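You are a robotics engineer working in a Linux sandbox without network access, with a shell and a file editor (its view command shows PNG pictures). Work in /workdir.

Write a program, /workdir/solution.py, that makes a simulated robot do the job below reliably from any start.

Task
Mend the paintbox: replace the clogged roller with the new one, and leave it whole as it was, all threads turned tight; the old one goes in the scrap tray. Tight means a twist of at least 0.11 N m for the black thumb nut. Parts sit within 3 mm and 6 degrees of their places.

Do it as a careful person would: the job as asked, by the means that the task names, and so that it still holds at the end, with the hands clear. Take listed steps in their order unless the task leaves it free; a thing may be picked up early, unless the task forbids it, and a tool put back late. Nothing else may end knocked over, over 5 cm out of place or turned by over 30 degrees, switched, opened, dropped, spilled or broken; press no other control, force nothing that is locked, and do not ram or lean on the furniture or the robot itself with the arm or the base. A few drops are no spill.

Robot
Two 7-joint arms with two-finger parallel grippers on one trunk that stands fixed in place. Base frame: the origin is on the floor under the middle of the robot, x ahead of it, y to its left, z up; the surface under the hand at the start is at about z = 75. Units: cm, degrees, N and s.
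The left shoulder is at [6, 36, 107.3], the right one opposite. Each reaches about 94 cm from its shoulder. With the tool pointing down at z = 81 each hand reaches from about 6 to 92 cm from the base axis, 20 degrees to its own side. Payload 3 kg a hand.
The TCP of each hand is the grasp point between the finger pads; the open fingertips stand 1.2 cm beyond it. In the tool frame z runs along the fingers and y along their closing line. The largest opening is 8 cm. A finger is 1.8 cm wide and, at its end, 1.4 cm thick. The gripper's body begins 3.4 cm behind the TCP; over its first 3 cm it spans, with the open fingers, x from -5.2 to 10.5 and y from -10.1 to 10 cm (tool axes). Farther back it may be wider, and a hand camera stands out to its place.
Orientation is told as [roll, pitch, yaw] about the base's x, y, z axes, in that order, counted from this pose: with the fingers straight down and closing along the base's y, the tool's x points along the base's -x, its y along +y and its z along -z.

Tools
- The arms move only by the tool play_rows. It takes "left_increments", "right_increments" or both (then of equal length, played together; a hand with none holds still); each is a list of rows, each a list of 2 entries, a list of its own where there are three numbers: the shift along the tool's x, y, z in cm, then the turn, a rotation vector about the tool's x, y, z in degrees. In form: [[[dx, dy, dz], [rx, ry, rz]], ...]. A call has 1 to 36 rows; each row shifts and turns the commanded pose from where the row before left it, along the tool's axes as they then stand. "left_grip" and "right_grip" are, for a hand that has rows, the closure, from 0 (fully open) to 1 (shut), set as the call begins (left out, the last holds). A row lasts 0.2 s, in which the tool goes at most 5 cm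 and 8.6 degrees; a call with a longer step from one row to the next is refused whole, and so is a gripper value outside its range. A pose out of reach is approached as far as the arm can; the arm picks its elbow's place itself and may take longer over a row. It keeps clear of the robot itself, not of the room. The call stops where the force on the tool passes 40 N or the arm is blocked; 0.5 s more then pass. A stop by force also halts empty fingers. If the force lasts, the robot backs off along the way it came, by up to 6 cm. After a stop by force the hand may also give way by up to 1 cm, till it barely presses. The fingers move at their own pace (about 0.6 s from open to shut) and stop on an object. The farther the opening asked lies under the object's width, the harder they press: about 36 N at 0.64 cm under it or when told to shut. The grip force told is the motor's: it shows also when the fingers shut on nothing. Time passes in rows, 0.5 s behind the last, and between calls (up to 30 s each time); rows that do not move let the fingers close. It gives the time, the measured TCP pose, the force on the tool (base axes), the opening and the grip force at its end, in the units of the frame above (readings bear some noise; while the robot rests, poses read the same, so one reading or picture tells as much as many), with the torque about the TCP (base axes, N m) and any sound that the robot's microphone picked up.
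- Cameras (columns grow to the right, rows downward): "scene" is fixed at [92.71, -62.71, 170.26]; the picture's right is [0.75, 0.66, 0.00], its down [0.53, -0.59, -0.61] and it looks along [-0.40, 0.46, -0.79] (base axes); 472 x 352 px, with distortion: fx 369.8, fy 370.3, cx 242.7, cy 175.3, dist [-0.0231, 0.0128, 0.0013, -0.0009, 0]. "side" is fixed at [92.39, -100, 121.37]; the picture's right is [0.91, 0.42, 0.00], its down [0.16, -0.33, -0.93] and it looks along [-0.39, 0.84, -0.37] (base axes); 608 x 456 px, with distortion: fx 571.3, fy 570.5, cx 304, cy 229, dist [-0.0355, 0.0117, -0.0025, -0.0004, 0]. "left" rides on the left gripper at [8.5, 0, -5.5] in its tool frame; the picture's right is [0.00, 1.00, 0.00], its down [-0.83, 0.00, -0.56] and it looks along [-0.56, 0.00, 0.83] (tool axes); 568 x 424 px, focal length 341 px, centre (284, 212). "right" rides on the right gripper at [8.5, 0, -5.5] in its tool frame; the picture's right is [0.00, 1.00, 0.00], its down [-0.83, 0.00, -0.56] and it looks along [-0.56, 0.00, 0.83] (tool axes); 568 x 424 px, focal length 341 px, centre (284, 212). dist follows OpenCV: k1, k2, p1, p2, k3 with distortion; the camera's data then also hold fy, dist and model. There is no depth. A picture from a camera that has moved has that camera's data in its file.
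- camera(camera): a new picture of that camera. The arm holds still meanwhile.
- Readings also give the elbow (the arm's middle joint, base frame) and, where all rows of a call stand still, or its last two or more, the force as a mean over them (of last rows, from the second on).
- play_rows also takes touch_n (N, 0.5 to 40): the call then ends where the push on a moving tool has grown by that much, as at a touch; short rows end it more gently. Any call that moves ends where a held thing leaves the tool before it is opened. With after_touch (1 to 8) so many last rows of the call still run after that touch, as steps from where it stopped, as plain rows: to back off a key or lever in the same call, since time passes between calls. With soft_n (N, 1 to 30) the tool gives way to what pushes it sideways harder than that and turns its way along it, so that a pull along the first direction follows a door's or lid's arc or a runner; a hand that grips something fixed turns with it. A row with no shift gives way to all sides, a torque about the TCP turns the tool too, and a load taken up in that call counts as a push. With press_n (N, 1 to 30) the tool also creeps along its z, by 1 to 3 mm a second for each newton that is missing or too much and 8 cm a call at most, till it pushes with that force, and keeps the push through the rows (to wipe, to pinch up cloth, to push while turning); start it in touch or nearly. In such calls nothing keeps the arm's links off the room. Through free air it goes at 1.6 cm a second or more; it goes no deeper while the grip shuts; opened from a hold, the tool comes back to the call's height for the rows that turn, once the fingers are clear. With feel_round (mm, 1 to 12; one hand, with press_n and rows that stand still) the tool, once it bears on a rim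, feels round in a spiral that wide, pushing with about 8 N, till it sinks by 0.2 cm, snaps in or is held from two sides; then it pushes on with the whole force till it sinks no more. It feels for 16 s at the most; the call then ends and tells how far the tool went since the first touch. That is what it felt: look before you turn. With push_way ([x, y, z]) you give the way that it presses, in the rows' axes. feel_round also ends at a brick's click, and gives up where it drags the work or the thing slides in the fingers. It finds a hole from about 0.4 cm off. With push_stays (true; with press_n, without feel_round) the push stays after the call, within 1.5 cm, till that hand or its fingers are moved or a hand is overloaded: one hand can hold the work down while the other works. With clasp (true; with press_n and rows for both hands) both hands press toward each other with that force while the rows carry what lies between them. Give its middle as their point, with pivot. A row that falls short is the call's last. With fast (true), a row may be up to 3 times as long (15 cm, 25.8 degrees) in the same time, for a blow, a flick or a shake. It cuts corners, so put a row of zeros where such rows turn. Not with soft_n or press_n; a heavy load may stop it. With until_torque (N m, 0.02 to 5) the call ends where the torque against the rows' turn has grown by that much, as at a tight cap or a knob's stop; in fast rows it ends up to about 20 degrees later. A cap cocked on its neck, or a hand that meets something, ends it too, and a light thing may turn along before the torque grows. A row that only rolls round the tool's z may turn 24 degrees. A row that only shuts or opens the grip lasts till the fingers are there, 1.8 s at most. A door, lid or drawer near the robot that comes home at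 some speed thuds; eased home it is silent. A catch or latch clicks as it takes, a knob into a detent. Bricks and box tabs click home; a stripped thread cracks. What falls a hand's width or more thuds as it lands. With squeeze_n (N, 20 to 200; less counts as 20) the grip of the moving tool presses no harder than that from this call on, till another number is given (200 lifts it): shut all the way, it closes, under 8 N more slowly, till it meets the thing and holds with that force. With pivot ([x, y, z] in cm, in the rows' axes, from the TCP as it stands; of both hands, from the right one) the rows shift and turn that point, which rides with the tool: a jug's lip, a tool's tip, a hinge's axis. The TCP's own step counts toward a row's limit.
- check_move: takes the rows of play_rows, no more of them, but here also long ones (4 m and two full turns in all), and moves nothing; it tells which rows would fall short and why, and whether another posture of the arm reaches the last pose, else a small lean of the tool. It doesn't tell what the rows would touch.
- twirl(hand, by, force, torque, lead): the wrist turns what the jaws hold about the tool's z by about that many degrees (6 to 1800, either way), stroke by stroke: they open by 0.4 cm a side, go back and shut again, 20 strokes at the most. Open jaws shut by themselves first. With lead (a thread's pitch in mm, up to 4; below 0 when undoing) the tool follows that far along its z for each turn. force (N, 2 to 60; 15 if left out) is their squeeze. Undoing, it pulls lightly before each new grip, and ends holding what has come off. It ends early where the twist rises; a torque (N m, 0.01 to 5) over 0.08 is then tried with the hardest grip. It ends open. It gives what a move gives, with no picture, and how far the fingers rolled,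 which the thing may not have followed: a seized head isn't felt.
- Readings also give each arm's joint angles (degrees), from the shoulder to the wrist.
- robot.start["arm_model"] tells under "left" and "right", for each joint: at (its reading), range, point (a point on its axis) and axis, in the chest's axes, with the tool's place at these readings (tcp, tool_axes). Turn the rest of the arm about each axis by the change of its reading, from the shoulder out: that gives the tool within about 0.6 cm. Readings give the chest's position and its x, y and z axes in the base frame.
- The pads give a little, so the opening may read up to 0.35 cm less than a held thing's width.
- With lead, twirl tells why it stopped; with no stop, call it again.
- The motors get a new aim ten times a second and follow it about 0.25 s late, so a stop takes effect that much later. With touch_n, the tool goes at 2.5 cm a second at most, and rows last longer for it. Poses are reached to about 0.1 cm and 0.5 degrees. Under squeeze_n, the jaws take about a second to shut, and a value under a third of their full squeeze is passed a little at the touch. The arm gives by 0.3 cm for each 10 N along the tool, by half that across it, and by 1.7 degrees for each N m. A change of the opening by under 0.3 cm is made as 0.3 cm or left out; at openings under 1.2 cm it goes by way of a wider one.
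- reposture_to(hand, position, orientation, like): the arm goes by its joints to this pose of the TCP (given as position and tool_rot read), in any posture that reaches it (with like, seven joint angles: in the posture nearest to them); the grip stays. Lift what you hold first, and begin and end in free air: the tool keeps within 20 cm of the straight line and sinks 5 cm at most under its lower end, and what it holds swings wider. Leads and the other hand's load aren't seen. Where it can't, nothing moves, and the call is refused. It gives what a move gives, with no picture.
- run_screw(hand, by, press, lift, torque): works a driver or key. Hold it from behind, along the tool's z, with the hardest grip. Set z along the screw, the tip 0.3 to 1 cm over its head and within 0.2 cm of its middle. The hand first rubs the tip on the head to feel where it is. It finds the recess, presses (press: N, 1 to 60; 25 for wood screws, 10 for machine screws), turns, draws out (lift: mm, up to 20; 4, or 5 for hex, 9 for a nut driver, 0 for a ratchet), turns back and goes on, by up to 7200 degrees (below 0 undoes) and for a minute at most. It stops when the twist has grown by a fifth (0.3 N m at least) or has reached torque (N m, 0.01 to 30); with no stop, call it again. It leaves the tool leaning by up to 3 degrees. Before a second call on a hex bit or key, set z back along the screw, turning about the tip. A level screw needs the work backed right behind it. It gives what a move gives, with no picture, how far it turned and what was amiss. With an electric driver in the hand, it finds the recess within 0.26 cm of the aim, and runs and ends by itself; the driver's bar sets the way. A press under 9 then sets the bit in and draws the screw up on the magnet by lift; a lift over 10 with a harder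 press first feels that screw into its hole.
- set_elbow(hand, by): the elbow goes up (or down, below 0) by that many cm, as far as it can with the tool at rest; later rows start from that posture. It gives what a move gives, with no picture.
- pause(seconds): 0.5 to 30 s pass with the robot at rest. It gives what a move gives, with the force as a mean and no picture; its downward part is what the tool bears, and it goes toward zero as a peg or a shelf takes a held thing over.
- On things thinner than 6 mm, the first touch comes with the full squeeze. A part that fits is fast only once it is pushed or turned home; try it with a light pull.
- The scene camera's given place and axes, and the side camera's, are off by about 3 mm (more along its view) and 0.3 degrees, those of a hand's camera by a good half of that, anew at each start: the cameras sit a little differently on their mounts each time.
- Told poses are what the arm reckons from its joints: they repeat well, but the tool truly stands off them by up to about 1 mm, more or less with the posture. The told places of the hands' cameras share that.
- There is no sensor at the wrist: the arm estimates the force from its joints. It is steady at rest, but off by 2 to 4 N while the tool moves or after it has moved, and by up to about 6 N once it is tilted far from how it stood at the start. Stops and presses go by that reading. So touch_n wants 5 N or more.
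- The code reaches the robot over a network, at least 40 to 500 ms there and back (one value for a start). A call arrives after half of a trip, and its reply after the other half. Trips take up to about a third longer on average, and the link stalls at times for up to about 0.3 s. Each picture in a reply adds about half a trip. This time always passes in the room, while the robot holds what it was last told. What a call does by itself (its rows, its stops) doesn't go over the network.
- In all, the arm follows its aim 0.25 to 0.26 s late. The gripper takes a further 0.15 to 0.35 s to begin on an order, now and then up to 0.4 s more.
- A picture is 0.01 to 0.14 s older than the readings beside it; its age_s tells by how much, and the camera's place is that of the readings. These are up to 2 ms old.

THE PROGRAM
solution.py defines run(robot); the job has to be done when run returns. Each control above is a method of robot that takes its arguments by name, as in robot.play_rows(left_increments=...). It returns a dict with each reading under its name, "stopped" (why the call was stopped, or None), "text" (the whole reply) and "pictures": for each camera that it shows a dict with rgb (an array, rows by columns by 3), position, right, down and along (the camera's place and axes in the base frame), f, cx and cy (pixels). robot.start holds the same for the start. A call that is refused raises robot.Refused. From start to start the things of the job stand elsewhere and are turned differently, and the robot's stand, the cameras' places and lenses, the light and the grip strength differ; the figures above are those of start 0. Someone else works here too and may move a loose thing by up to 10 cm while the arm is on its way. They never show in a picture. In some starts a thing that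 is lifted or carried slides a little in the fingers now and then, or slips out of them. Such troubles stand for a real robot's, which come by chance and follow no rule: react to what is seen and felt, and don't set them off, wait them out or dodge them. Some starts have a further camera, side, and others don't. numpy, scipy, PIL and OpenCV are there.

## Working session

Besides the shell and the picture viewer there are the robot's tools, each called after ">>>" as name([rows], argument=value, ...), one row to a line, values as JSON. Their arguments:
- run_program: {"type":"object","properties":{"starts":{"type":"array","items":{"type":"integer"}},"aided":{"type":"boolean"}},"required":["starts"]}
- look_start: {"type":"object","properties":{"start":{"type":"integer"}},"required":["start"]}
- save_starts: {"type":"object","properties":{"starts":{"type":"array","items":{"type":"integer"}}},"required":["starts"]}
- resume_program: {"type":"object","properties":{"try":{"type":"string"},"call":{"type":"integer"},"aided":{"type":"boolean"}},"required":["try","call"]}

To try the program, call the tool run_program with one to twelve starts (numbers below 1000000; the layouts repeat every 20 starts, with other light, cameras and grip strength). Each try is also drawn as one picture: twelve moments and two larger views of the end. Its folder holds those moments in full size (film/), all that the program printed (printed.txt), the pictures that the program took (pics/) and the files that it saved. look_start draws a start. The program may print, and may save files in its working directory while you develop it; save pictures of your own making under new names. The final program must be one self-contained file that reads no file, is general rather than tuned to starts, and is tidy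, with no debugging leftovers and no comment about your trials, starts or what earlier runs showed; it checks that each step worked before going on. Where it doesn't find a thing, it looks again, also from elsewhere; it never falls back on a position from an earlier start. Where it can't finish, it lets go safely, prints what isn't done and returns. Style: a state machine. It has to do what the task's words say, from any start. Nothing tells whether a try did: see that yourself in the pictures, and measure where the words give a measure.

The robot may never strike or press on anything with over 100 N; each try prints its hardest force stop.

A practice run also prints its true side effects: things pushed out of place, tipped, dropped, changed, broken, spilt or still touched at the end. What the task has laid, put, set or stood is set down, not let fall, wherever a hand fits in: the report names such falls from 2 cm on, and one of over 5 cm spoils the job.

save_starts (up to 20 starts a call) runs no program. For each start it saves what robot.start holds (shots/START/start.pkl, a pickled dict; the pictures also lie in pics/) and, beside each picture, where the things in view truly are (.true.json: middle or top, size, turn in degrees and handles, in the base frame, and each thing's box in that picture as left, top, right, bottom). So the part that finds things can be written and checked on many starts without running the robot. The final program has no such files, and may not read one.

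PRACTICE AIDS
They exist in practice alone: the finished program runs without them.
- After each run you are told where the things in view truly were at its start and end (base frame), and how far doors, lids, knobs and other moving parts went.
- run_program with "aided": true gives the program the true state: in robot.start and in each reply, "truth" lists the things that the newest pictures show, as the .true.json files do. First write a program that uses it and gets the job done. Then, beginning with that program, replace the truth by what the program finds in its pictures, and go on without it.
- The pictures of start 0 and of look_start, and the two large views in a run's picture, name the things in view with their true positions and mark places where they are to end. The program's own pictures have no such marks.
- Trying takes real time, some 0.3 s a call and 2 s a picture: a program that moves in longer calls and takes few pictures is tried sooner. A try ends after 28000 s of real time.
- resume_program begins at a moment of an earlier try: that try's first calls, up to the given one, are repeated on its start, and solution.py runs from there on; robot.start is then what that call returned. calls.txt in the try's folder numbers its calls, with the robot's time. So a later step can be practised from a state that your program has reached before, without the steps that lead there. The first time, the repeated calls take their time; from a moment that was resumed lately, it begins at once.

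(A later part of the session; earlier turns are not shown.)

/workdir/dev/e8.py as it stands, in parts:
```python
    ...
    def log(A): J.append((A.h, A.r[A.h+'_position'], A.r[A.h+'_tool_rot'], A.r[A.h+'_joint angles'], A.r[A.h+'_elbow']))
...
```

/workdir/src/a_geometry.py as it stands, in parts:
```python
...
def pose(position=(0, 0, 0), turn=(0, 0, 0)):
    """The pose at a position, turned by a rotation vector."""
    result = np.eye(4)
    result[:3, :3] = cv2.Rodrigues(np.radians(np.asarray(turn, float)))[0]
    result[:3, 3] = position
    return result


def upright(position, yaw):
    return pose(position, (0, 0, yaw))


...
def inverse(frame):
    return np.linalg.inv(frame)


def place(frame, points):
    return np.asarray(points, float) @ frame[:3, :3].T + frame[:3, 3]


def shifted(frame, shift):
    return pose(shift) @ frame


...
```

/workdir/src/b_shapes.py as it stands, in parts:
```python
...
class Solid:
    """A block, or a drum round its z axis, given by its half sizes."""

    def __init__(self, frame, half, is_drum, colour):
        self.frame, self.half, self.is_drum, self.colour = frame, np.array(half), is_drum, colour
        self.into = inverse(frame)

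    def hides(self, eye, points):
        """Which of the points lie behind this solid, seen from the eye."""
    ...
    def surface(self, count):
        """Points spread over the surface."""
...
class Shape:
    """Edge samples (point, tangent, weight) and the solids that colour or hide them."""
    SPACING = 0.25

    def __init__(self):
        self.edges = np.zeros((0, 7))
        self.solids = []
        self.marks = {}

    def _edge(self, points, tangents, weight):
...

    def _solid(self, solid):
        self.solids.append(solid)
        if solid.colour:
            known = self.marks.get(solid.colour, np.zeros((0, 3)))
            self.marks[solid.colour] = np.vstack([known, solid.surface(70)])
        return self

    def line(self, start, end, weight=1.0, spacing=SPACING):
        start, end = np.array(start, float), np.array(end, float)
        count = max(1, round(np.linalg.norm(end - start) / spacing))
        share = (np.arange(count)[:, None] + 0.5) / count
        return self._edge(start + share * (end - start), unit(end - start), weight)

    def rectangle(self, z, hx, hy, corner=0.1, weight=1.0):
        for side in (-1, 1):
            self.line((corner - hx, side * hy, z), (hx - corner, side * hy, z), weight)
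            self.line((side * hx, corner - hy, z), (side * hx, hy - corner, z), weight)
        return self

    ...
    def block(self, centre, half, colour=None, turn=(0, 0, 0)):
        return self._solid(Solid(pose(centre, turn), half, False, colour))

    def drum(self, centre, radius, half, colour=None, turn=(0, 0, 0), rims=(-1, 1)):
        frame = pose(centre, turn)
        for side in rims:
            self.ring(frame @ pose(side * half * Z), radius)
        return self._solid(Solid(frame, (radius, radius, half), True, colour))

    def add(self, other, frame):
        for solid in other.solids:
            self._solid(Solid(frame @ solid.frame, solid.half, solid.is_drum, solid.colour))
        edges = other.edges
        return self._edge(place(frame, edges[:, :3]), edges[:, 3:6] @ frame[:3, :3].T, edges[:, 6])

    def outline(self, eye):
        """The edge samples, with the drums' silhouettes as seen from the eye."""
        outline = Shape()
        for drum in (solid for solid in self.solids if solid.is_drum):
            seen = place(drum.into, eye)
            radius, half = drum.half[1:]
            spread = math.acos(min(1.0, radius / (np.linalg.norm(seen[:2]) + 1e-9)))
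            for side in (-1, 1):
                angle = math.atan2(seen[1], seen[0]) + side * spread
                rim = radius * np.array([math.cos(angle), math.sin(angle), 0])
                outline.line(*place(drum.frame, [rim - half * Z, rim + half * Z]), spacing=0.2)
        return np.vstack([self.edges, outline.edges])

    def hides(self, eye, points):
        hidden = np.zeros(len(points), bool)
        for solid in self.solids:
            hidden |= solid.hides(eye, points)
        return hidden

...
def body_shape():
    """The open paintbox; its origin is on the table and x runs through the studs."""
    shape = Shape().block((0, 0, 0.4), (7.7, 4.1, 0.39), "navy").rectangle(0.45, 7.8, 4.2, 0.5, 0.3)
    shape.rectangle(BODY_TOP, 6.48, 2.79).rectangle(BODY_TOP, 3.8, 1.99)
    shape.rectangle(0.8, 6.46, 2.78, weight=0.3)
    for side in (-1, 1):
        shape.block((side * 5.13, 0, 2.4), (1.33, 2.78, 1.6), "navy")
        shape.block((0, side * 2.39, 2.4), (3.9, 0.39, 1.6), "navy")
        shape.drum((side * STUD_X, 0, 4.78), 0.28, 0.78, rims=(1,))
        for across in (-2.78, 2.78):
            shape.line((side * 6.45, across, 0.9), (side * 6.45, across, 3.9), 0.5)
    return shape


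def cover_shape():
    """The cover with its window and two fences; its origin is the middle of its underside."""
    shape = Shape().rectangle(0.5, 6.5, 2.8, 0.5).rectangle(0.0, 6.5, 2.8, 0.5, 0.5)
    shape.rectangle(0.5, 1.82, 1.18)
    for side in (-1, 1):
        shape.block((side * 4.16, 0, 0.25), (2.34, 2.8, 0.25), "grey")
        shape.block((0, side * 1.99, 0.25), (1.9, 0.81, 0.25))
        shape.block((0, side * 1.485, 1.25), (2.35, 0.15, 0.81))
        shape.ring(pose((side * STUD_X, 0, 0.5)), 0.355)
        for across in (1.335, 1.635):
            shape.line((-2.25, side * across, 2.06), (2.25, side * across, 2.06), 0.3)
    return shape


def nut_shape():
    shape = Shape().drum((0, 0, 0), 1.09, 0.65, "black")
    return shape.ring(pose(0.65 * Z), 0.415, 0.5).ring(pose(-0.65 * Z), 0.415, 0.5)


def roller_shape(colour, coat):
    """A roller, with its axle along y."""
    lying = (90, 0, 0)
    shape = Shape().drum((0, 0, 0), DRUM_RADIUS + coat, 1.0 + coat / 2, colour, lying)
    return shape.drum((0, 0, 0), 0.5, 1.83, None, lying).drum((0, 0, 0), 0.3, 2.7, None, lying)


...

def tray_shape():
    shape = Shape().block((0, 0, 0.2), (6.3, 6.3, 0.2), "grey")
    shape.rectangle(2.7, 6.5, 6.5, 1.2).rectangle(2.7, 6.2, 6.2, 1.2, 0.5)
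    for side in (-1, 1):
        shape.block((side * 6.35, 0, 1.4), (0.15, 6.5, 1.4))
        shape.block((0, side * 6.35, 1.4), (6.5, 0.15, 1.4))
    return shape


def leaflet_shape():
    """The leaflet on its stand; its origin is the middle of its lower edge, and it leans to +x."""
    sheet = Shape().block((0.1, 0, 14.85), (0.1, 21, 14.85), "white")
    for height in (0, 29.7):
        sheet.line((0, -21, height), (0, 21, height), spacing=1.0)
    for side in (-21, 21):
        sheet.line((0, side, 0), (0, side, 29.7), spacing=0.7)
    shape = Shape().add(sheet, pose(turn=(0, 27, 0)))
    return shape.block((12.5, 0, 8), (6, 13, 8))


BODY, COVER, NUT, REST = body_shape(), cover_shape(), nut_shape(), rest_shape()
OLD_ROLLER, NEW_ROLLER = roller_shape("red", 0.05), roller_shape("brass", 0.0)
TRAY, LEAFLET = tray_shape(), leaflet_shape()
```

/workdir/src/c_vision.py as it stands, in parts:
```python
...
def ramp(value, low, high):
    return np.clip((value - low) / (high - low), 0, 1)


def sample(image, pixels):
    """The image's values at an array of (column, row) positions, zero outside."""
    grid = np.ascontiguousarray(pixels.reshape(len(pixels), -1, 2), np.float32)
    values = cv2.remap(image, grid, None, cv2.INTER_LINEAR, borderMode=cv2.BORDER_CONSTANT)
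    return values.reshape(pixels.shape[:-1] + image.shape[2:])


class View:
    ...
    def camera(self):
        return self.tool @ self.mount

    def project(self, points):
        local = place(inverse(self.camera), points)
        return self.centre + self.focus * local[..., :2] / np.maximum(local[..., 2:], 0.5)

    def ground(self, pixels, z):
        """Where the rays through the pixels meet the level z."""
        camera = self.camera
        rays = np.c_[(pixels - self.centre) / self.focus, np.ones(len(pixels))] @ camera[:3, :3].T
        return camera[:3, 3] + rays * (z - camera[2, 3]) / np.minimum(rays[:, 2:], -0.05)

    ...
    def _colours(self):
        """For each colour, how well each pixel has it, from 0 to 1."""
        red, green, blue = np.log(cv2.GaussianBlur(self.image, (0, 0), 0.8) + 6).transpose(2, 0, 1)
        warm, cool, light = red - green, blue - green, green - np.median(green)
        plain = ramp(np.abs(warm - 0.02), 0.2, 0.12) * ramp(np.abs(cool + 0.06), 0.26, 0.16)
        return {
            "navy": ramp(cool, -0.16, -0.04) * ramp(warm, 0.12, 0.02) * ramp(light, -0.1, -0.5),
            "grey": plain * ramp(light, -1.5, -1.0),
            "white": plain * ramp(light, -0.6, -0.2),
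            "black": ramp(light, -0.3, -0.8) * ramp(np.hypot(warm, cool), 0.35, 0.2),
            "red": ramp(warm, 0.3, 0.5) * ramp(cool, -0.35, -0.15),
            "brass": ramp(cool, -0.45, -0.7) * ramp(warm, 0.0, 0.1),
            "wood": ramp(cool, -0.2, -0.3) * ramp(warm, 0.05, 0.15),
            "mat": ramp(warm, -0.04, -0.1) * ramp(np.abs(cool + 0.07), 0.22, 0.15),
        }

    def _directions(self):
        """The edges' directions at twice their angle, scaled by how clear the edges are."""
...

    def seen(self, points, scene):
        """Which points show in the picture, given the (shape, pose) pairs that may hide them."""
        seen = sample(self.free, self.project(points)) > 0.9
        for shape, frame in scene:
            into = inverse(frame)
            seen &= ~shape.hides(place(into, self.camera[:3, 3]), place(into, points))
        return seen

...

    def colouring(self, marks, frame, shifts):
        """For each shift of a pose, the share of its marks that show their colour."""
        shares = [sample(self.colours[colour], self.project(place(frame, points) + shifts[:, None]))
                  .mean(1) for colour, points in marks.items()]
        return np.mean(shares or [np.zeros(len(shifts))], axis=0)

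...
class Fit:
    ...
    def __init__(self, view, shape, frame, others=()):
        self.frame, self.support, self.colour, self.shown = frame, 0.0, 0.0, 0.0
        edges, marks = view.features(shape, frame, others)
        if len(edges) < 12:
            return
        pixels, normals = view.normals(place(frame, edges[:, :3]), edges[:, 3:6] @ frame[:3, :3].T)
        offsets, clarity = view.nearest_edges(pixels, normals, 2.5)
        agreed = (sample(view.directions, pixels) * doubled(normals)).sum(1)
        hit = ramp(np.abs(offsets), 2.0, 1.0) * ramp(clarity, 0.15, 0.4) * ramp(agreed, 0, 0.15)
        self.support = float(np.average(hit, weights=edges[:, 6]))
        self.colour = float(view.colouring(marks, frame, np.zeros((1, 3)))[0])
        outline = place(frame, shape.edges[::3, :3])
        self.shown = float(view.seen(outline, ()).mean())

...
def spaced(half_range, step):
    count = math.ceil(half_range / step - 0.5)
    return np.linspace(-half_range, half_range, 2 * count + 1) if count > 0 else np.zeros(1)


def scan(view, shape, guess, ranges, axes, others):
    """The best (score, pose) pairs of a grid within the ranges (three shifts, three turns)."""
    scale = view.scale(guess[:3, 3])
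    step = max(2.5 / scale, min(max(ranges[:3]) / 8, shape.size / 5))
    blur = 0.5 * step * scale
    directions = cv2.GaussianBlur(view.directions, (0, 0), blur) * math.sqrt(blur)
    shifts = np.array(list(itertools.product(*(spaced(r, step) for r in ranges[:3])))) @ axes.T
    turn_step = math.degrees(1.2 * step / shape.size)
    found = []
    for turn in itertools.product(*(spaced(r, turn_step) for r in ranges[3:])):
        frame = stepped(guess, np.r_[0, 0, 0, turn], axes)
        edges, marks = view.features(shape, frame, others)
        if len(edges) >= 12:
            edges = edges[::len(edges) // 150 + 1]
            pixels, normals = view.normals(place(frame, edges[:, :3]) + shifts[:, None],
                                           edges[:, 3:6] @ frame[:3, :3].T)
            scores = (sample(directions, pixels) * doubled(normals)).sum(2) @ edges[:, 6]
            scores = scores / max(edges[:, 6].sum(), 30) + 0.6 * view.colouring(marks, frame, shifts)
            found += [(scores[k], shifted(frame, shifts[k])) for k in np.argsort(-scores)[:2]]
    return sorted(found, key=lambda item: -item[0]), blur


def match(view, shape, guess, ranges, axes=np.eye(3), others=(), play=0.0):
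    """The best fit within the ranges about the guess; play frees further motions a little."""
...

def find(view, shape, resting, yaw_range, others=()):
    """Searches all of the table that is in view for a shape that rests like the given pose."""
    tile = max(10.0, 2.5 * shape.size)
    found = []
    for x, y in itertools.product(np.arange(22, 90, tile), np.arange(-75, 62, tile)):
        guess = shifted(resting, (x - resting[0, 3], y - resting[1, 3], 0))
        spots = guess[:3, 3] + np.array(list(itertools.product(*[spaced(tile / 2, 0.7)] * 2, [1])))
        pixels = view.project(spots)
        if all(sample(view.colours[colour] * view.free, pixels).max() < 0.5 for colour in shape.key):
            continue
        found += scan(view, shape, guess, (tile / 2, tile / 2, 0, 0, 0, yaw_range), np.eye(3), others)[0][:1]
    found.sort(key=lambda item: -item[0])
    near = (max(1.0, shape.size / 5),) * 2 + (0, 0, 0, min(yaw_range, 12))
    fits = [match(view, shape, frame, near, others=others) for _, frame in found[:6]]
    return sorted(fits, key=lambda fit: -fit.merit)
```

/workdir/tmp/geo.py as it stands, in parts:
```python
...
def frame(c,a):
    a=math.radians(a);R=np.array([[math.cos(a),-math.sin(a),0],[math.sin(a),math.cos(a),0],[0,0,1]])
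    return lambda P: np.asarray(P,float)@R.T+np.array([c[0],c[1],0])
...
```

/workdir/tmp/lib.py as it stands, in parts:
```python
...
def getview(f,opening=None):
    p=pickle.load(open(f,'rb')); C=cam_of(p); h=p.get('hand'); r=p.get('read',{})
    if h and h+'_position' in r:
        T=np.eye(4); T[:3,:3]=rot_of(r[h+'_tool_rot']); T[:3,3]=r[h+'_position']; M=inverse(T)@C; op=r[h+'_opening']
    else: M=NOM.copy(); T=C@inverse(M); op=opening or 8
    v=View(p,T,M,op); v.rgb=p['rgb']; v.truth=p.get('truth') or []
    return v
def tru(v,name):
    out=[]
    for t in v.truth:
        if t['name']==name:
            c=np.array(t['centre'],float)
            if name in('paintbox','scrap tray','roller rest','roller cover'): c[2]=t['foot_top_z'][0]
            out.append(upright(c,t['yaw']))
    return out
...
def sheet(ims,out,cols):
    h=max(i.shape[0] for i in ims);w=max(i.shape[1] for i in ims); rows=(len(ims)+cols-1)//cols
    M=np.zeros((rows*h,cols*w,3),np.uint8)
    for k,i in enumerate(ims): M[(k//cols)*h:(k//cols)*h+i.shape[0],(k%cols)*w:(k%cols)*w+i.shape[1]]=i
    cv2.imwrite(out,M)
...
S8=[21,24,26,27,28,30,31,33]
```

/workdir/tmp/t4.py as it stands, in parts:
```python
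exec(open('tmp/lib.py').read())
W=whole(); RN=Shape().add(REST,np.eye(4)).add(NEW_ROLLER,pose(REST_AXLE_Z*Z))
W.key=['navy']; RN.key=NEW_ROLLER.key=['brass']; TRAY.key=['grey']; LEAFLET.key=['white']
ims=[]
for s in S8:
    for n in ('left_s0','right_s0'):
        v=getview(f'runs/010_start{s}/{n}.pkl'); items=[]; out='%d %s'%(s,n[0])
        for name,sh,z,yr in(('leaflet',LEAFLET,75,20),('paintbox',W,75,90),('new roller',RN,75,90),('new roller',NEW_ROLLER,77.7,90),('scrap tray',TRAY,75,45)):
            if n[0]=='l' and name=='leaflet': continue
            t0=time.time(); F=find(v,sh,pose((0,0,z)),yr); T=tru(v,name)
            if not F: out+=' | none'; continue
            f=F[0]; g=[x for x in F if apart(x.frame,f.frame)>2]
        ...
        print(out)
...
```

View /workdir/tmp/a.png

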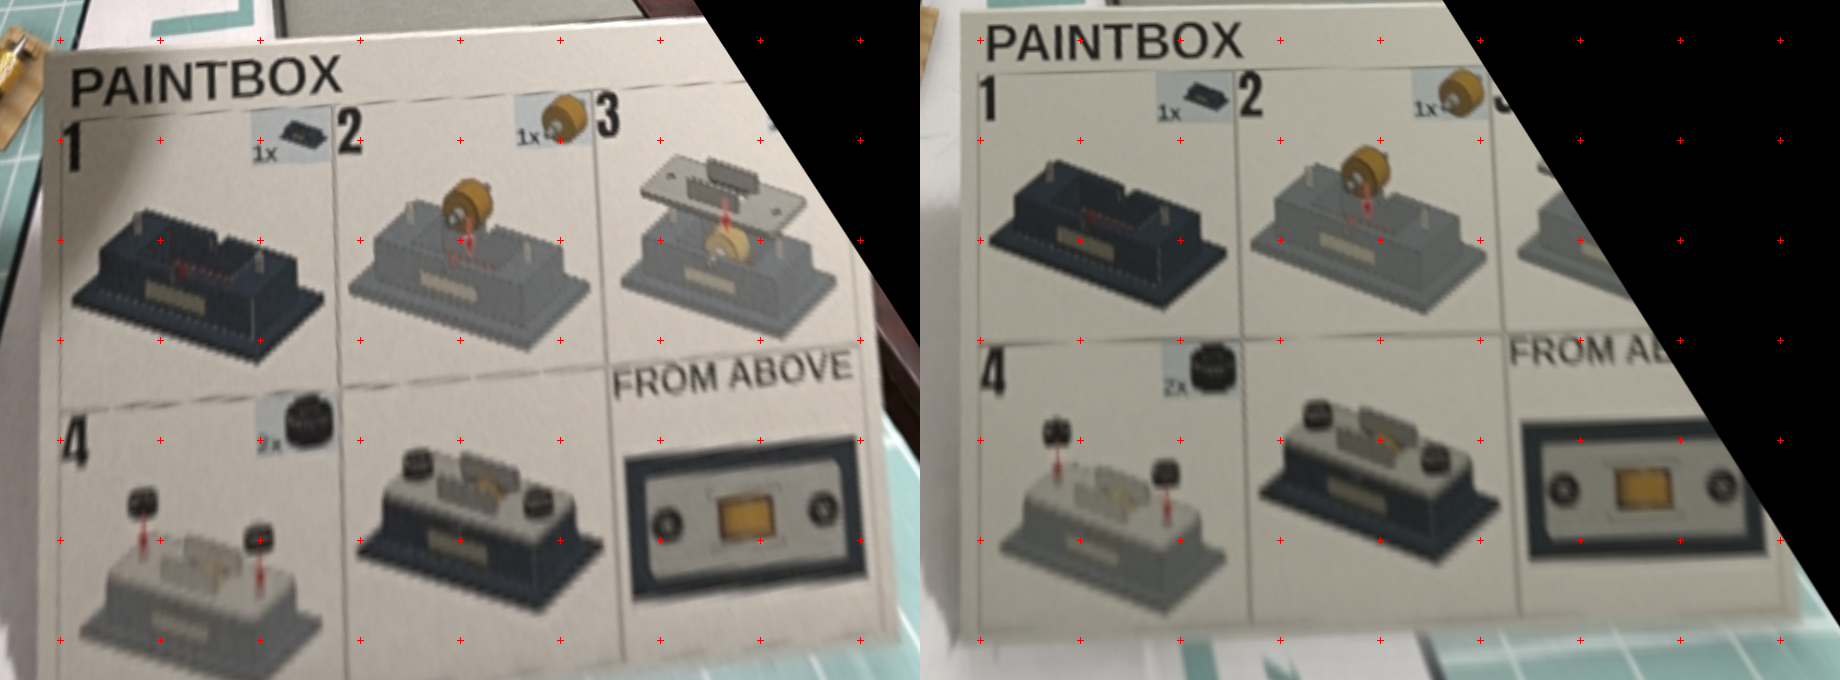

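```bash
cd /workdir && cat > tmp/t6.py <<'E'
exec(open('tmp/lib.py').read())
for s,lo,hi in ((26,[(354.5,101.8),(70,86.4)],[(400,261)]),(27,[(299,(612-466)/1.1)],[(305,(790-466)/1.1)]),(21,[(358,25),(60,14.5)],[(457,138)])):
    v=getview(f'runs/010_start{s}/right_s0.pkl'); t=[t for t in v.truth if t['name']=='leaflet'][0]; print(t)
    T=upright([*t['centre'][:2],75],t['yaw']+90)
    print(place(inverse(T),v.ground(np.array(lo,float),75.2)).round(2),place(inverse(T),v.ground(np.array(hi,float),101.5)).round(2))
E
python3 tmp/t6.py
```

```text
{'name': 'leaflet', 'centre': [49.0, -32.3, 88.3], 'size': [42.0, 19.3, 26.5], 'yaw': -92.0, 'tilt': 0, 'foot_top_z': [75.0, 101.5]}
[[ -9.28  20.62   0.2 ]
 [ -9.81 -21.19   0.2 ]] [[ 5.08 20.38 26.5 ]]
{'name': 'leaflet', 'centre': [52.0, -41.2, 88.3], 'size': [42.0, 19.3, 26.5], 'yaw': -90.0, 'tilt': 0, 'foot_top_z': [75.0, 101.5]}
[[-6.92 21.61  0.2 ]] [[ 6.05 21.13 26.5 ]]
{'name': 'leaflet', 'centre': [38.8, -31.1, 88.3], 'size': [42.0, 19.3, 26.5], 'yaw': -91.0, 'tilt': 0, 'foot_top_z': [75.0, 101.5]}
[[ -8.94  19.21   0.2 ]
 [ -9.55 -22.54   0.2 ]] [[ 5.6  22.28 26.5 ]]
```

```bash
cd /workdir && cat > tmp/t5.py <<'E'
exec(open('tmp/lib.py').read())
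def leaf(lean,L):
    sheet_ = Shape().block((0.1, 0, L/2), (0.1, 21, L/2), "white")
    for height in (0, L): sheet_.line((0, -21, height), (0, 21, height), spacing=1.0)
    for side in (-21, 21): sheet_.line((0, side, 0), (0, side, L), spacing=0.7)
    return Shape().add(sheet_, pose((0,0,.3),(0, lean, 0)))
VV={s:[getview(f'runs/010_start{s}/right_s{k}.pkl') for k in (0,2)] for s in (21,26,27)}
def T0(v):
    t=[t for t in v.truth if t['name']=='leaflet'][0]; return upright([*t['centre'][:2],75],t['yaw']+90)@pose((-9.5,0,0))
res=[]
for lean in (28,29,30,31,32):
    for L in (29.2,29.7,30.2,30.7):
        sh=leaf(lean,L); res.append((np.mean([match(v,sh,T0(vs[0]),(.7,.7,0,0,0,1)).support for vs in VV.values() for v in vs]),lean,L))
res.sort(reverse=True); print(res[:6]); _,lean,L=res[0]; sh=leaf(lean,L); ims=[]
for s in (26,27):
    v=VV[s][0]; f=match(v,sh,T0(v),(.7,.7,0,0,0,1)); print((inverse(T0(v))@f.frame[:,3]).round(2),f.support)
    Sx=f.frame@pose((0,0,.3),(0,lean,0)); k=20
    ys,zs=np.meshgrid(np.arange(23,-23,-1/k),np.arange(32,-2,-1/k))
    im=sample(v.rgb,v.project(place(Sx,np.dstack([0*ys,ys,zs]))))[:,:,::-1].copy()
    for y in range(-20,21,5):
        for z in range(0,31,5): cv2.drawMarker(im,((23-y)*k,(32-z)*k),(0,0,255),cv2.MARKER_CROSS,7,1)
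    ims.append(im)
sheet(ims,'tmp/a.png',2)
E
python3 tmp/t5.py
```

```text
[(np.float64(0.9353935761849286), 30, 30.2), (np.float64(0.8655321663331682), 31, 29.7), (np.float64(0.8500432828879343), 29, 30.7), (np.float64(0.8401816693515727), 30, 29.7), (np.float64(0.8243399459040178), 32, 29.7), (np.float64(0.8201895641987242), 31, 29.2)]
[-0.27  0.08  0.    1.  ] 0.9381159647354705
[0.05 0.17 0.   1.  ] 0.9494859389622103
```

View /workdir/tmp/a.png

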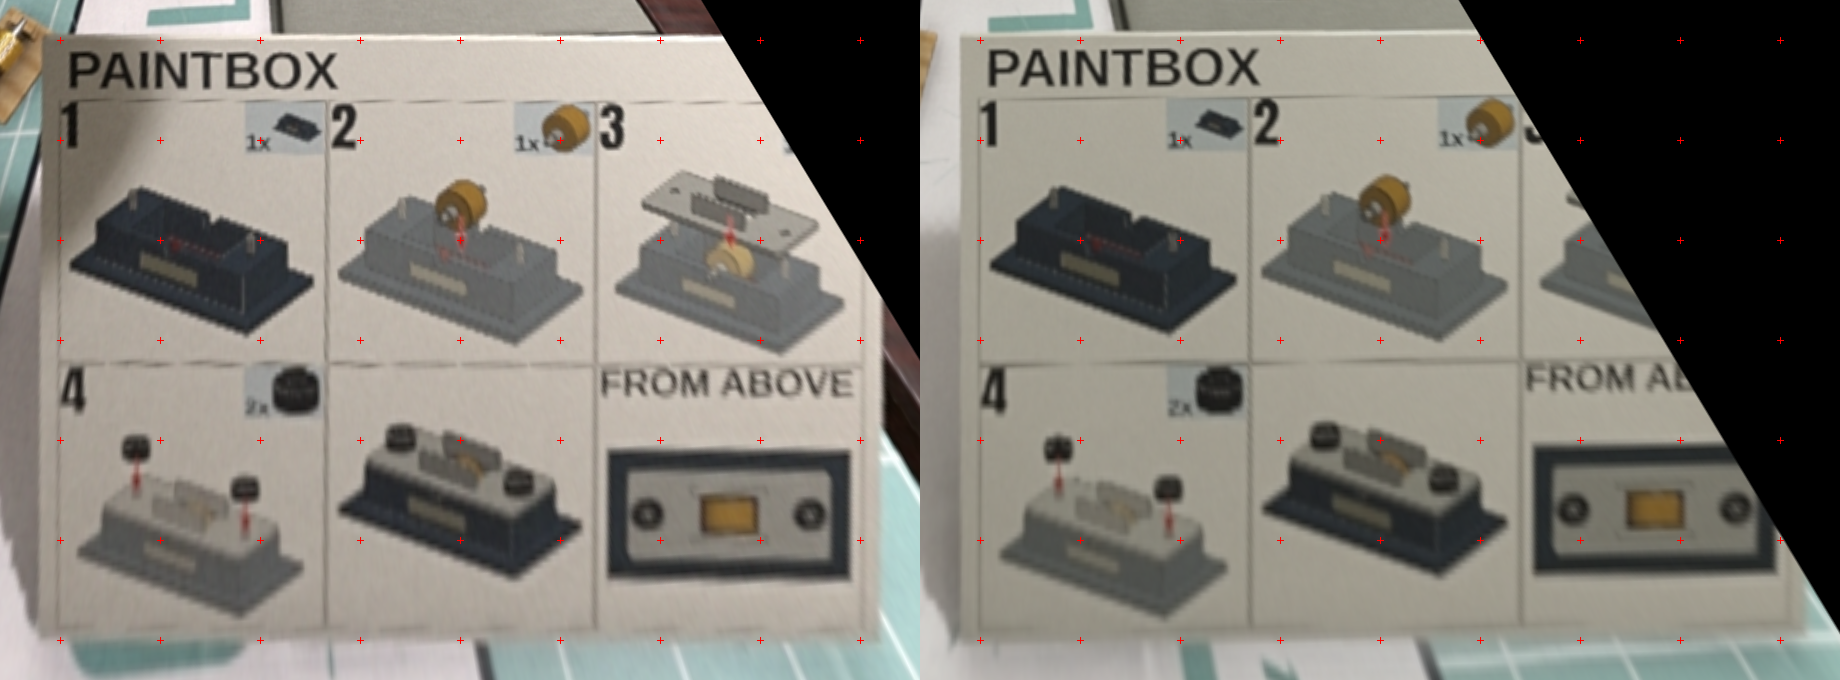

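```bash
cd /workdir && python3 - <<'E'
f='src/b_shapes.py'; s=open(f).read()
s=s.replace('''    def __init__(self):
        self.edges = np.zeros((0, 7))
''','''    def __init__(self, key=None):
        self.key = key
        self.edges = np.zeros((0, 7))
''')
s=s.replace('''"""Edge samples (point, tangent, weight) and the solids that colour or hide them."""''','''"""Edge samples (point, tangent, weight), coloured marks and the solids that hide them.
    The key is the colour that a search for the shape looks out for."""''')
s=s.replace('''        self.solids.append(solid)
        if solid.colour:
            known = self.marks.get(solid.colour, np.zeros((0, 3)))
            self.marks[solid.colour] = np.vstack([known, solid.surface(70)])
        return self
''','''        self.solids.append(solid)
        return self.mark(colour, solid.surface(70)) if colour else self

    def mark(self, colour, points):
        self.marks[colour] = np.vstack([self.marks.get(colour, np.zeros((0, 3))), points])
        return self
''').replace('def _solid(self, solid):','def _solid(self, solid, colour=None):')
s=s.replace('Solid(pose(centre, turn), half, False, colour))','Solid(pose(centre, turn), half, False), colour)').replace('(radius, radius, half), True, colour))','(radius, radius, half), True), colour)')
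s=s.replace('''solid.is_drum, solid.colour))
''','''solid.is_drum))
        for colour, points in other.marks.items():
            self.mark(colour, place(frame, points))
''')
s=s.replace('''is_drum, colour):
        self.frame, self.half, self.is_drum, self.colour = frame, np.array(half), is_drum, colour''','''is_drum):
        self.frame, self.half, self.is_drum = frame, np.array(half), is_drum''')
s=s.replace('shape = Shape().block((0, 0, 0.4), (7.7, 4.1, 0.39), "navy").rectangle(0.45, 7.8, 4.2, 0.5, 0.3)','shape = Shape("navy").block((0, 0, 0.4), (7.7, 4.1, 0.39), "navy")\n    shape.rectangle(0.45, 7.8, 4.2, 0.5, 0.3)')
s=s.replace('shape = Shape().rectangle(0.5, 6.5','shape = Shape("grey").rectangle(0.5, 6.5').replace('Shape().drum((0, 0, 0), 1.09','Shape("black").drum((0, 0, 0), 1.09').replace('Shape().drum((0, 0, 0), DRUM','Shape(colour).drum((0, 0, 0), DRUM')
a=s.index('def tray_shape'); b=s.index('BODY, COVER')
s=s[:a]+'''def tray_shape():
    shape = Shape("grey").block((0, 0, 0.2), (6.3, 6.3, 0.2), "grey")
    shape.rectangle(2.7, 6.5, 6.5, 1.2).rectangle(2.7, 6.2, 6.2, 1.2, 0.5)
    for quarter in range(4):
        side = upright((0, 0, 0), 90 * quarter)
        shape.block(place(side, (6.35, 0, 1.4)), (0.15, 6.5, 1.4), turn=(0, 0, 90 * quarter))
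        shape.mark("mat", place(side, [(7.6, along, 2.7) for along in range(-6, 7)]))
    return shape


def leaflet_shape():
    """The leaflet on its stand; its origin is under its lower edge, and it leans to +x."""
    sheet = Shape().block((0.15, 0, 15.1), (0.15, 21, 15.1))
    for height, weight in ((0, 1), (13.9, 0.5), (27, 0.5), (30.2, 1)):
        sheet.line((0, -21, height), (0, 21, height), weight, 1.0)
    for side, (across, weight) in itertools.product((-1, 1), ((21, 1), (6.65, 0.5))):
        sheet.line((0, side * across, 0), (0, side * across, 27), weight, 0.7)
    sheet.mark("navy", list(itertools.product([0], np.arange(10.5, 18), (19, 20))))
    sheet.mark("navy", [(0, 8.2, 12.5), (0, 8.2, 13), (0, -2.5, 4.5), (0, -3, 5), (0, -8, 6)])
    sheet.mark("grey", list(itertools.product([0], range(-18, 20, 3), (1.3, 14.8, 29.8))))
    shape = Shape("navy").add(sheet, pose(0.3 * Z, (0, 30, 0)))
    return shape.block((13.5, 0, 8), (4, 13.5, 8))


'''+s[b:]
open(f,'w').write(s)
f='src/c_vision.py'; s=open(f).read()
s=s.replace('''            "white": plain * ramp(light, -0.6, -0.2),
''','')
s=s.replace('''        plain = ramp(np.abs(warm - 0.02), 0.2, 0.12) * ramp(np.abs(cool + 0.06), 0.26, 0.16)
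        return {''','''        plain = ramp(np.abs(warm - 0.03), 0.17, 0.09) * ramp(np.abs(cool + 0.06), 0.24, 0.14)
        colours = {''').replace('''0.22, 0.15),
        }
''','''0.22, 0.15),
        }
        return {name: share * self.free for name, share in colours.items()}
''')
a=s.index('    def seen('); b=s.index('    def colouring')
s=s[:a]+'''    def shows(self, points):
        """Which points lie in the picture, clear of the fingers."""
        return sample(self.free, self.project(points)) > 0.9

    def features(self, shape, frame, others, anywhere=False):
        """The edge samples and marks of a posed shape that neither it nor the others hide."""
        eye = self.camera[:3, 3]
        groups = [shape.outline(place(inverse(frame), eye)), *shape.marks.values()]
        points = place(frame, np.vstack([group[:, :3] for group in groups]))
        seen = self.shows(points) | anywhere
        for other, other_frame in [(shape, frame), *others]:
            into = inverse(other_frame)
            seen &= ~other.hides(place(into, eye), place(into, points))
        seen = np.split(seen, np.cumsum([len(group) for group in groups[:-1]]))
        edges, *marks = (group[kept] for group, kept in zip(groups, seen))
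        return edges, {colour: points[::len(points) // 40 + 1]
                       for colour, points in zip(shape.marks, marks) if len(points) > 2}

'''+s[b:]
s=s.replace('''        outline = place(frame, shape.edges[::3, :3])
        self.shown = float(view.seen(outline, ()).mean())''','''        self.shown = float(view.shows(place(frame, shape.edges[:, :3])).mean())''')
s=s.replace('min(max(ranges[:3]) / 8, shape.size / 5))','min(max(ranges[:3]) / 8, shape.size / 5, 1.0))')
s=s.replace('''        edges, marks = view.features(shape, frame, others)
        if len(edges) >= 12''','''        edges, marks = view.features(shape, frame, others, anywhere=True)
        if len(edges) >= 12''')
a=s.index('def find(')
s=s[:a]+'''def find(view, shape, resting, yaw_range, others=()):
    """Searches all of the table that is in view for a shape that rests like the given pose."""
    half = 7.0 if shape.size > 3 else 4.0
    shifts = np.array(list(itertools.product(spaced(half, 0.7), spaced(half, 0.7), [0])))
    found = []
    for x, y in itertools.product(np.arange(20, 90, 2 * half), np.arange(-75, 62, 2 * half)):
        guess = shifted(resting, (x - resting[0, 3], y - resting[1, 3], 0))
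        if view.colouring({shape.key: shape.marks[shape.key][::4]}, guess, shifts).max() > 0.15:
            found += scan(view, shape, guess, (half, half, 0, 0, 0, yaw_range), np.eye(3), others)[0][:1]
    found.sort(key=lambda item: -item[0])
    near = (1.2, 1.2, 0, 0, 0, min(yaw_range, 50 / shape.size))
    fits = [match(view, shape, frame, near, others=others) for _, frame in found[:6]]
    return sorted(fits, key=lambda fit: -fit.merit)

'''
open(f,'w').write(s)
f='tmp/t4.py'; s=open(f).read()
s=s.replace("W.key=['navy']; RN.key=NEW_ROLLER.key=['brass']; TRAY.key=['grey']; LEAFLET.key=['white']","W.key='navy'; RN.key='brass'").replace("            if n[0]=='l' and name=='leaflet': continue\n","")
open(f,'w').write(s)
E
python3 tmp/t4.py
```

```text
21 l | leaf e30.9 m0.37/0.26 1s | pain e0.3 m0.64/0.28 3s | new  e0.4 m0.63/0.40 1s | new  e0.4 m0.50/0.19 1s | scra e-1.0 m0.77/0.42 2s
21 r | leaf e9.7 m0.74/0.48 1s | pain e0.6 m0.88/0.27 4s | new  e0.6 m0.73/0.23 1s | new  e0.6 m0.62/0.30 1s | scra e37.5 m0.48/0.44 2s
24 l | leaf e-1.0 m0.31/0.28 1s | pain e0.2 m0.73/0.25 4s | none | none | scra e0.2 m0.76/0.63 2s
24 r | leaf e-1.0 m0.69/0.37 2s | pain e0.1 m0.85/0.26 6s | new  e0.1 m0.71/0.10 0s | new  e0.2 m0.60/0.25 0s | scra e-1.0 m0.78/0.58 2s
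26 l | leaf e34.7 m0.40/0.28 2s | pain e0.3 m0.82/0.33 6s | new  e0.3 m0.68/0.00 1s | new  e0.3 m0.67/0.00 0s | scra e-1.0 m0.85/0.55 2s
26 r | leaf e9.8 m0.87/0.66 2s | pain e0.2 m0.85/0.39 7s | new  e0.3 m0.51/0.10 1s | new  e0.4 m0.46/0.20 1s | scra e-1.0 m0.46/0.41 2s
27 l | leaf e43.1 m0.24/0.23 1s | pain e0.4 m0.80/0.26 4s | new  e0.5 m0.71/0.00 0s | new  e0.5 m0.62/0.00 0s | scra e-1.0 m0.85/0.60 2s
27 r | leaf e9.5 m0.83/0.53 2s | pain e0.4 m0.85/0.28 6s | new  e0.4 m0.66/0.20 1s | new  e0.3 m0.65/0.28 1s | scra e-1.0 m0.54/0.53 2s
28 l | leaf e-1.0 m0.28/0.26 1s | pain e0.5 m0.66/0.32 4s | new  e0.5 m0.58/0.00 0s | new  e2.1 m0.30/0.00 0s | scra e-1.0 m0.85/0.62 2s
28 r | leaf e-1.0 m0.72/0.38 2s | pain e0.3 m0.78/0.31 7s | new  e0.3 m0.65/0.00 0s | new  e0.3 m0.58/0.00 0s | scra e-1.0 m0.89/0.61 2s
30 l | leaf e-1.0 m0.29/0.28 1s | pain e0.1 m0.77/0.32 5s | new  e0.2 m0.55/0.18 1s | new  e0.0 m0.39/0.12 1s | scra e-1.0 m0.72/0.58 2s
30 r | leaf e-1.0 m0.76/0.42 2s | pain e0.2 m0.81/0.29 6s | new  e0.2 m0.65/0.16 1s | new  e0.6 m0.45/0.29 0s | scra e-1.0 m0.82/0.51 3s
31 l | leaf e-1.0 m0.23/0.22 1s | pain e0.1 m0.63/0.31 4s | new  e0.1 m0.72/0.44 1s | new  e0.1 m0.61/0.21 1s | scra e-1.0 m0.83/0.71 2s
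31 r | leaf e-1.0 m0.65/0.32 2s | pain e0.3 m0.84/0.30 6s | new  e0.4 m0.70/0.20 0s | new  e0.4 m0.63/0.10 0s | scra e0.3 m0.86/0.63 2s
33 l | leaf e-1.0 m0.31/0.30 2s | pain e0.3 m0.73/0.37 5s | new  e0.5 m0.54/0.14 0s | new  e0.6 m0.48/0.08 0s | scra e0.3 m0.71/0.67 2s
33 r | leaf e-1.0 m0.87/0.39 2s | pain e0.3 m0.82/0.29 7s | new  e0.4 m0.63/0.12 1s | new  e1.5 m0.40/0.34 0s | scra e-1.0 m0.79/0.55 2s
```

View /workdir/tmp/a.png

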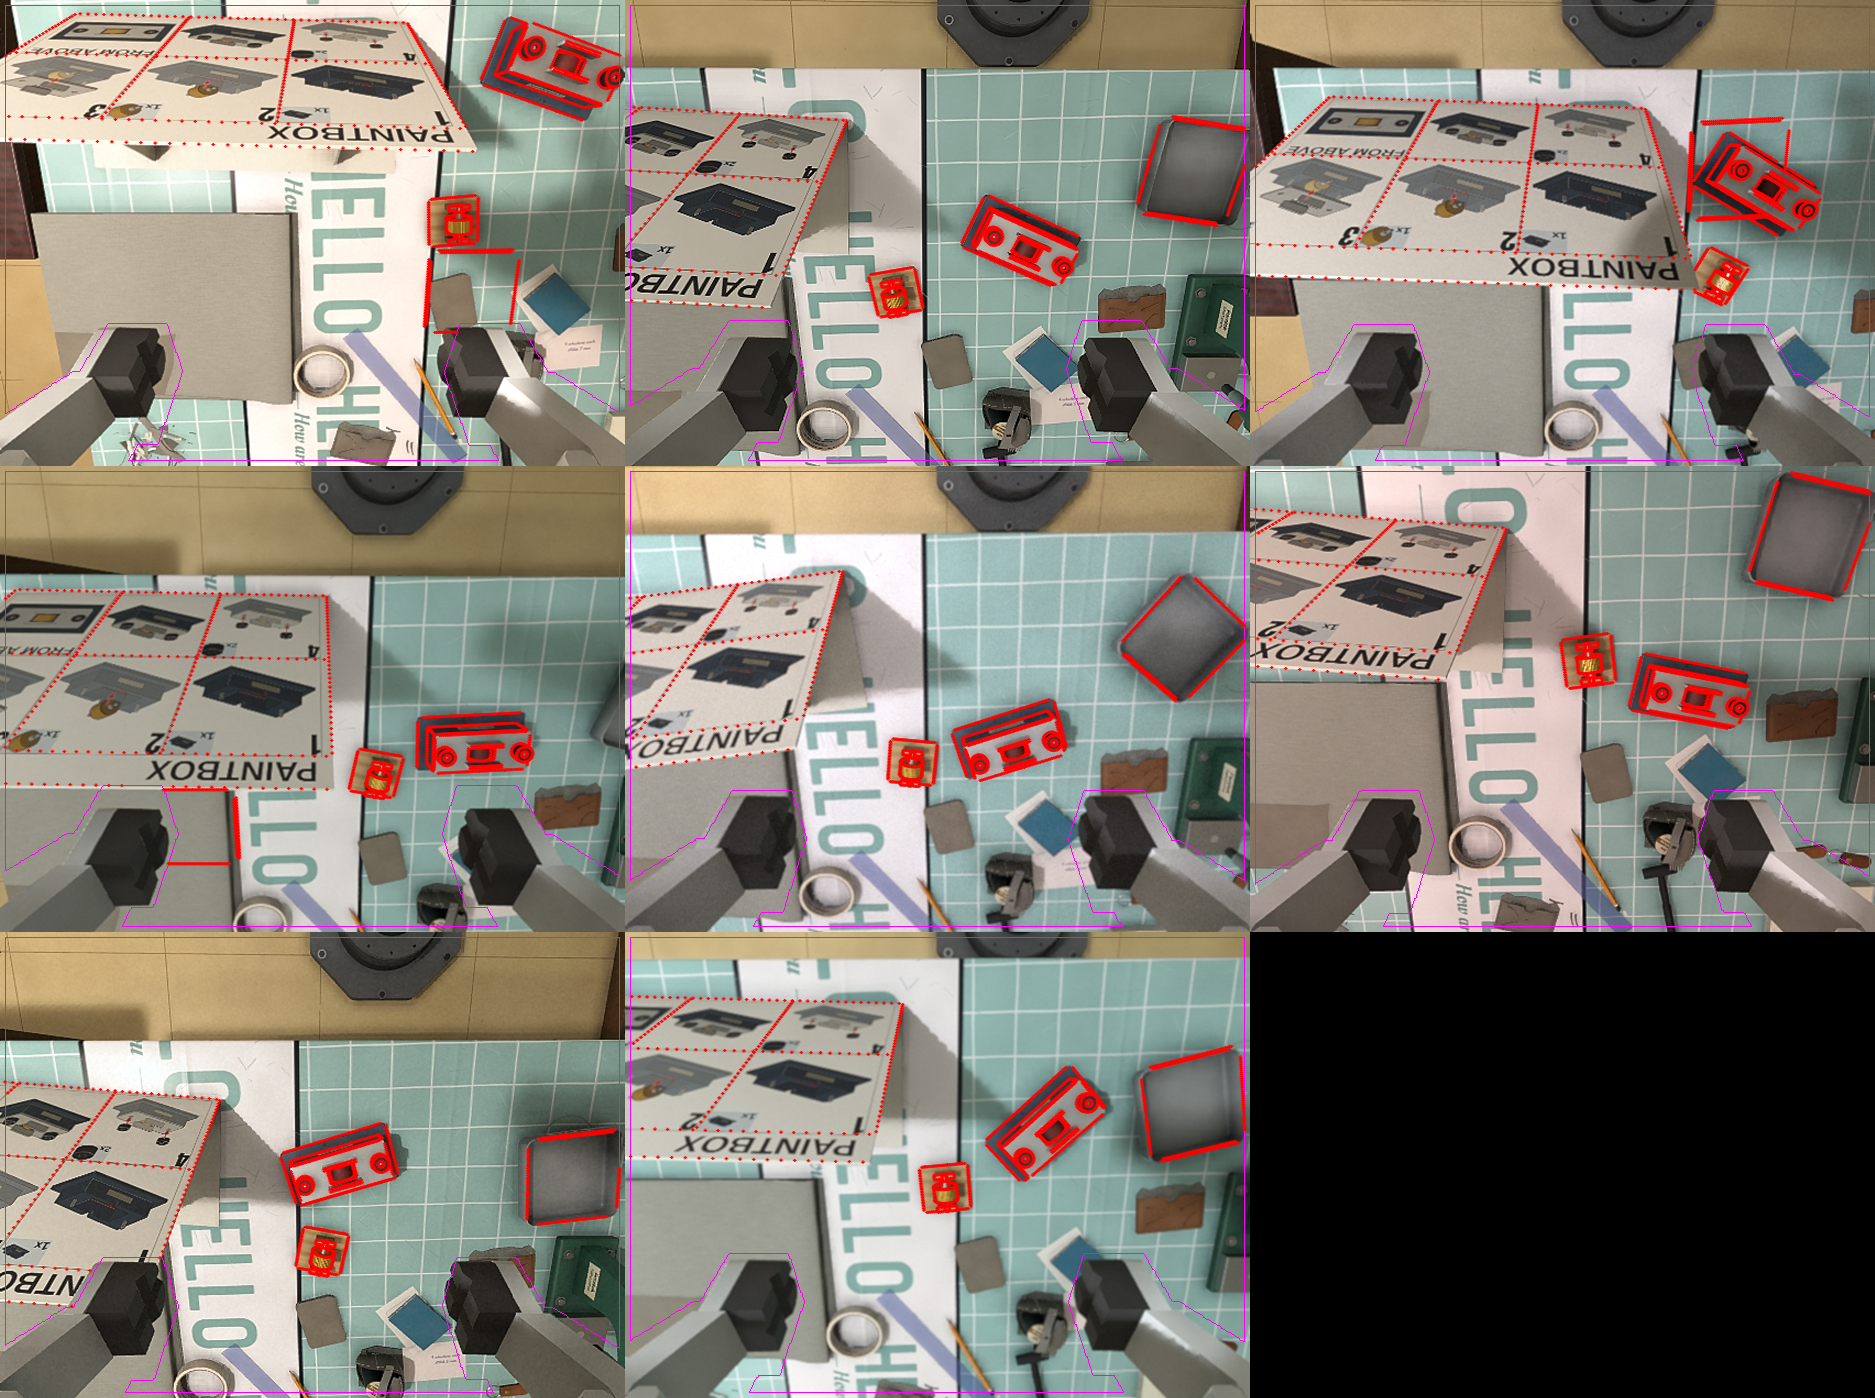

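```bash
cd /workdir && cat > tmp/t7.py <<'E'
exec(open('tmp/lib.py').read())
def chroma(v):
    L=np.log(cv2.GaussianBlur(v.image,(0,0),1.5)+6); return np.dstack([L[...,0]-L[...,1],L[...,2]-L[...,1],L[...,1]-np.median(L[...,1])])
for s in S8:
    for n in ('left_s0','right_s0','box0','tray0'):
        v=getview(f'runs/010_start{s}/{n}.pkl'); C=chroma(v)
        q=C[(v.free>0)&(C[...,2]>-.4)]; lo=np.percentile(q[:,0],10); m=q[q[:,0]<lo+.07]; mat=np.median(m,0)
        T=tru(v,'paintbox'); T2=tru(v,'scrap tray')
        g=np.median(sample(C,v.project(place(T[0],[(x,y,4.5) for x in(-3.3,3.3) for y in(-2,-1,0,1,2)]))),0) if T else np.zeros(3)
        g2=np.median(sample(C,v.project(place(T2[0],[(x,y,.4) for x in(-3.3,0,3.3) for y in(-2,0,2)]))),0) if T2 else np.zeros(3)
        print(s,'%-8s'%n,'mat',mat.round(2),'share %.2f'%(len(m)/len(q)),'cover-mat',(g-mat).round(2) if T else '','tray-mat',(g2-mat).round(2) if T2 else '')
E
python3 tmp/t7.py
```

```text
21 left_s0  mat [-0.15 -0.09  0.17] share 0.57 cover-mat [0.16 0.05 0.42] tray-mat 
21 right_s0 mat [-0.12 -0.08  0.05] share 0.25 cover-mat [ 0.19 -0.02 -0.32] tray-mat [ 0.12  0.08 -0.05]
21 box0     mat [-0.16 -0.09  0.19] share 0.47 cover-mat [0.18 0.02 0.05] tray-mat [ 0.16  0.09 -0.19]
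21 tray0    mat [-0.16 -0.09  0.22] share 0.63 cover-mat [ 0.16  0.09 -0.22] tray-mat [ 0.18  0.02 -0.23]
24 left_s0  mat [-0.11 -0.08  0.09] share 0.56 cover-mat [0.17 0.04 0.47] tray-mat [ 0.17  0.02 -0.29]
24 right_s0 mat [-0.17 -0.06  0.09] share 0.37 cover-mat [ 0.19  0.01 -0.02] tray-mat 
24 box0     mat [-0.11 -0.07  0.03] share 0.54 cover-mat [0.19 0.01 0.03] tray-mat 
24 tray0    mat [-0.11 -0.08  0.17] share 0.61 cover-mat [0.15 0.04 0.02] tray-mat [ 0.17  0.02 -0.23]
26 left_s0  mat [-0.17 -0.02  0.11] share 0.49 cover-mat [0.19 0.01 0.04] tray-mat 
26 right_s0 mat [-0.17 -0.03  0.03] share 0.22 cover-mat [ 0.21 -0.05 -0.46] tray-mat 
26 box0     mat [-0.17 -0.01  0.1 ] share 0.45 cover-mat [0.19 0.01 0.17] tray-mat [ 0.17  0.01 -0.1 ]
26 tray0    mat [-0.17 -0.02  0.15] share 0.61 cover-mat [ 0.17  0.02 -0.15] tray-mat [ 0.17  0.03 -0.24]
27 left_s0  mat [-0.16 -0.07  0.08] share 0.47 cover-mat [0.18 0.03 0.36] tray-mat 
27 right_s0 mat [-0.19 -0.05  0.07] share 0.25 cover-mat [ 0.19  0.   -0.16] tray-mat 
27 box0     mat [-0.17 -0.06  0.07] share 0.60 cover-mat [0.19 0.   0.04] tray-mat 
27 tray0    mat [-0.16 -0.07  0.22] share 0.58 cover-mat [ 0.16  0.07 -0.22] tray-mat [ 0.17  0.02 -0.22]
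28 left_s0  mat [-0.15 -0.06  0.1 ] share 0.57 cover-mat [0.17 0.03 0.4 ] tray-mat 
28 right_s0 mat [-0.17 -0.01  0.09] share 0.36 cover-mat [ 0.18  0.01 -0.09] tray-mat 
28 box0     mat [-0.16 -0.05  0.09] share 0.56 cover-mat [ 0.19 -0.   -0.07] tray-mat 
28 tray0    mat [-0.16 -0.05  0.15] share 0.62 cover-mat [ 0.18  0.03 -0.15] tray-mat [ 0.17  0.02 -0.21]
30 left_s0  mat [-0.15 -0.06  0.12] share 0.55 cover-mat [0.18 0.03 0.38] tray-mat 
30 right_s0 mat [-0.11 -0.05  0.04] share 0.36 cover-mat [ 0.21 -0.02 -0.19] tray-mat 
30 box0     mat [-0.16 -0.05  0.04] share 0.52 cover-mat [ 0.2  -0.01 -0.01] tray-mat 
30 tray0    mat [-0.16 -0.06  0.17] share 0.64 cover-mat [ 0.21 -0.02 -0.87] tray-mat [ 0.18  0.03 -0.23]
31 left_s0  mat [-0.16 -0.1   0.1 ] share 0.50 cover-mat [0.14 0.09 0.45] tray-mat 
31 right_s0 mat [-0.16 -0.07  0.08] share 0.32 cover-mat [ 0.18  0.01 -0.02] tray-mat [ 0.17  0.01 -0.39]
31 box0     mat [-0.17 -0.09  0.1 ] share 0.49 cover-mat [ 0.2   0.   -0.07] tray-mat 
31 tray0    mat [-0.16 -0.09  0.23] share 0.59 cover-mat [ 0.16  0.09 -0.23] tray-mat [ 0.17  0.02 -0.23]
33 left_s0  mat [-0.21 -0.03  0.12] share 0.58 cover-mat [0.2  0.04 0.42] tray-mat [ 0.18  0.   -0.44]
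33 right_s0 mat [-0.21 -0.03  0.04] share 0.36 cover-mat [ 0.19 -0.01 -0.13] tray-mat 
33 box0     mat [-0.22 -0.02  0.15] share 0.65 cover-mat [ 0.2  -0.02 -0.15] tray-mat [ 0.2  -0.03 -0.75]
33 tray0    mat [-0.21 -0.03  0.22] share 0.56 cover-mat [ 0.21  0.03 -0.22] tray-mat [ 0.17  0.03 -0.24]
```

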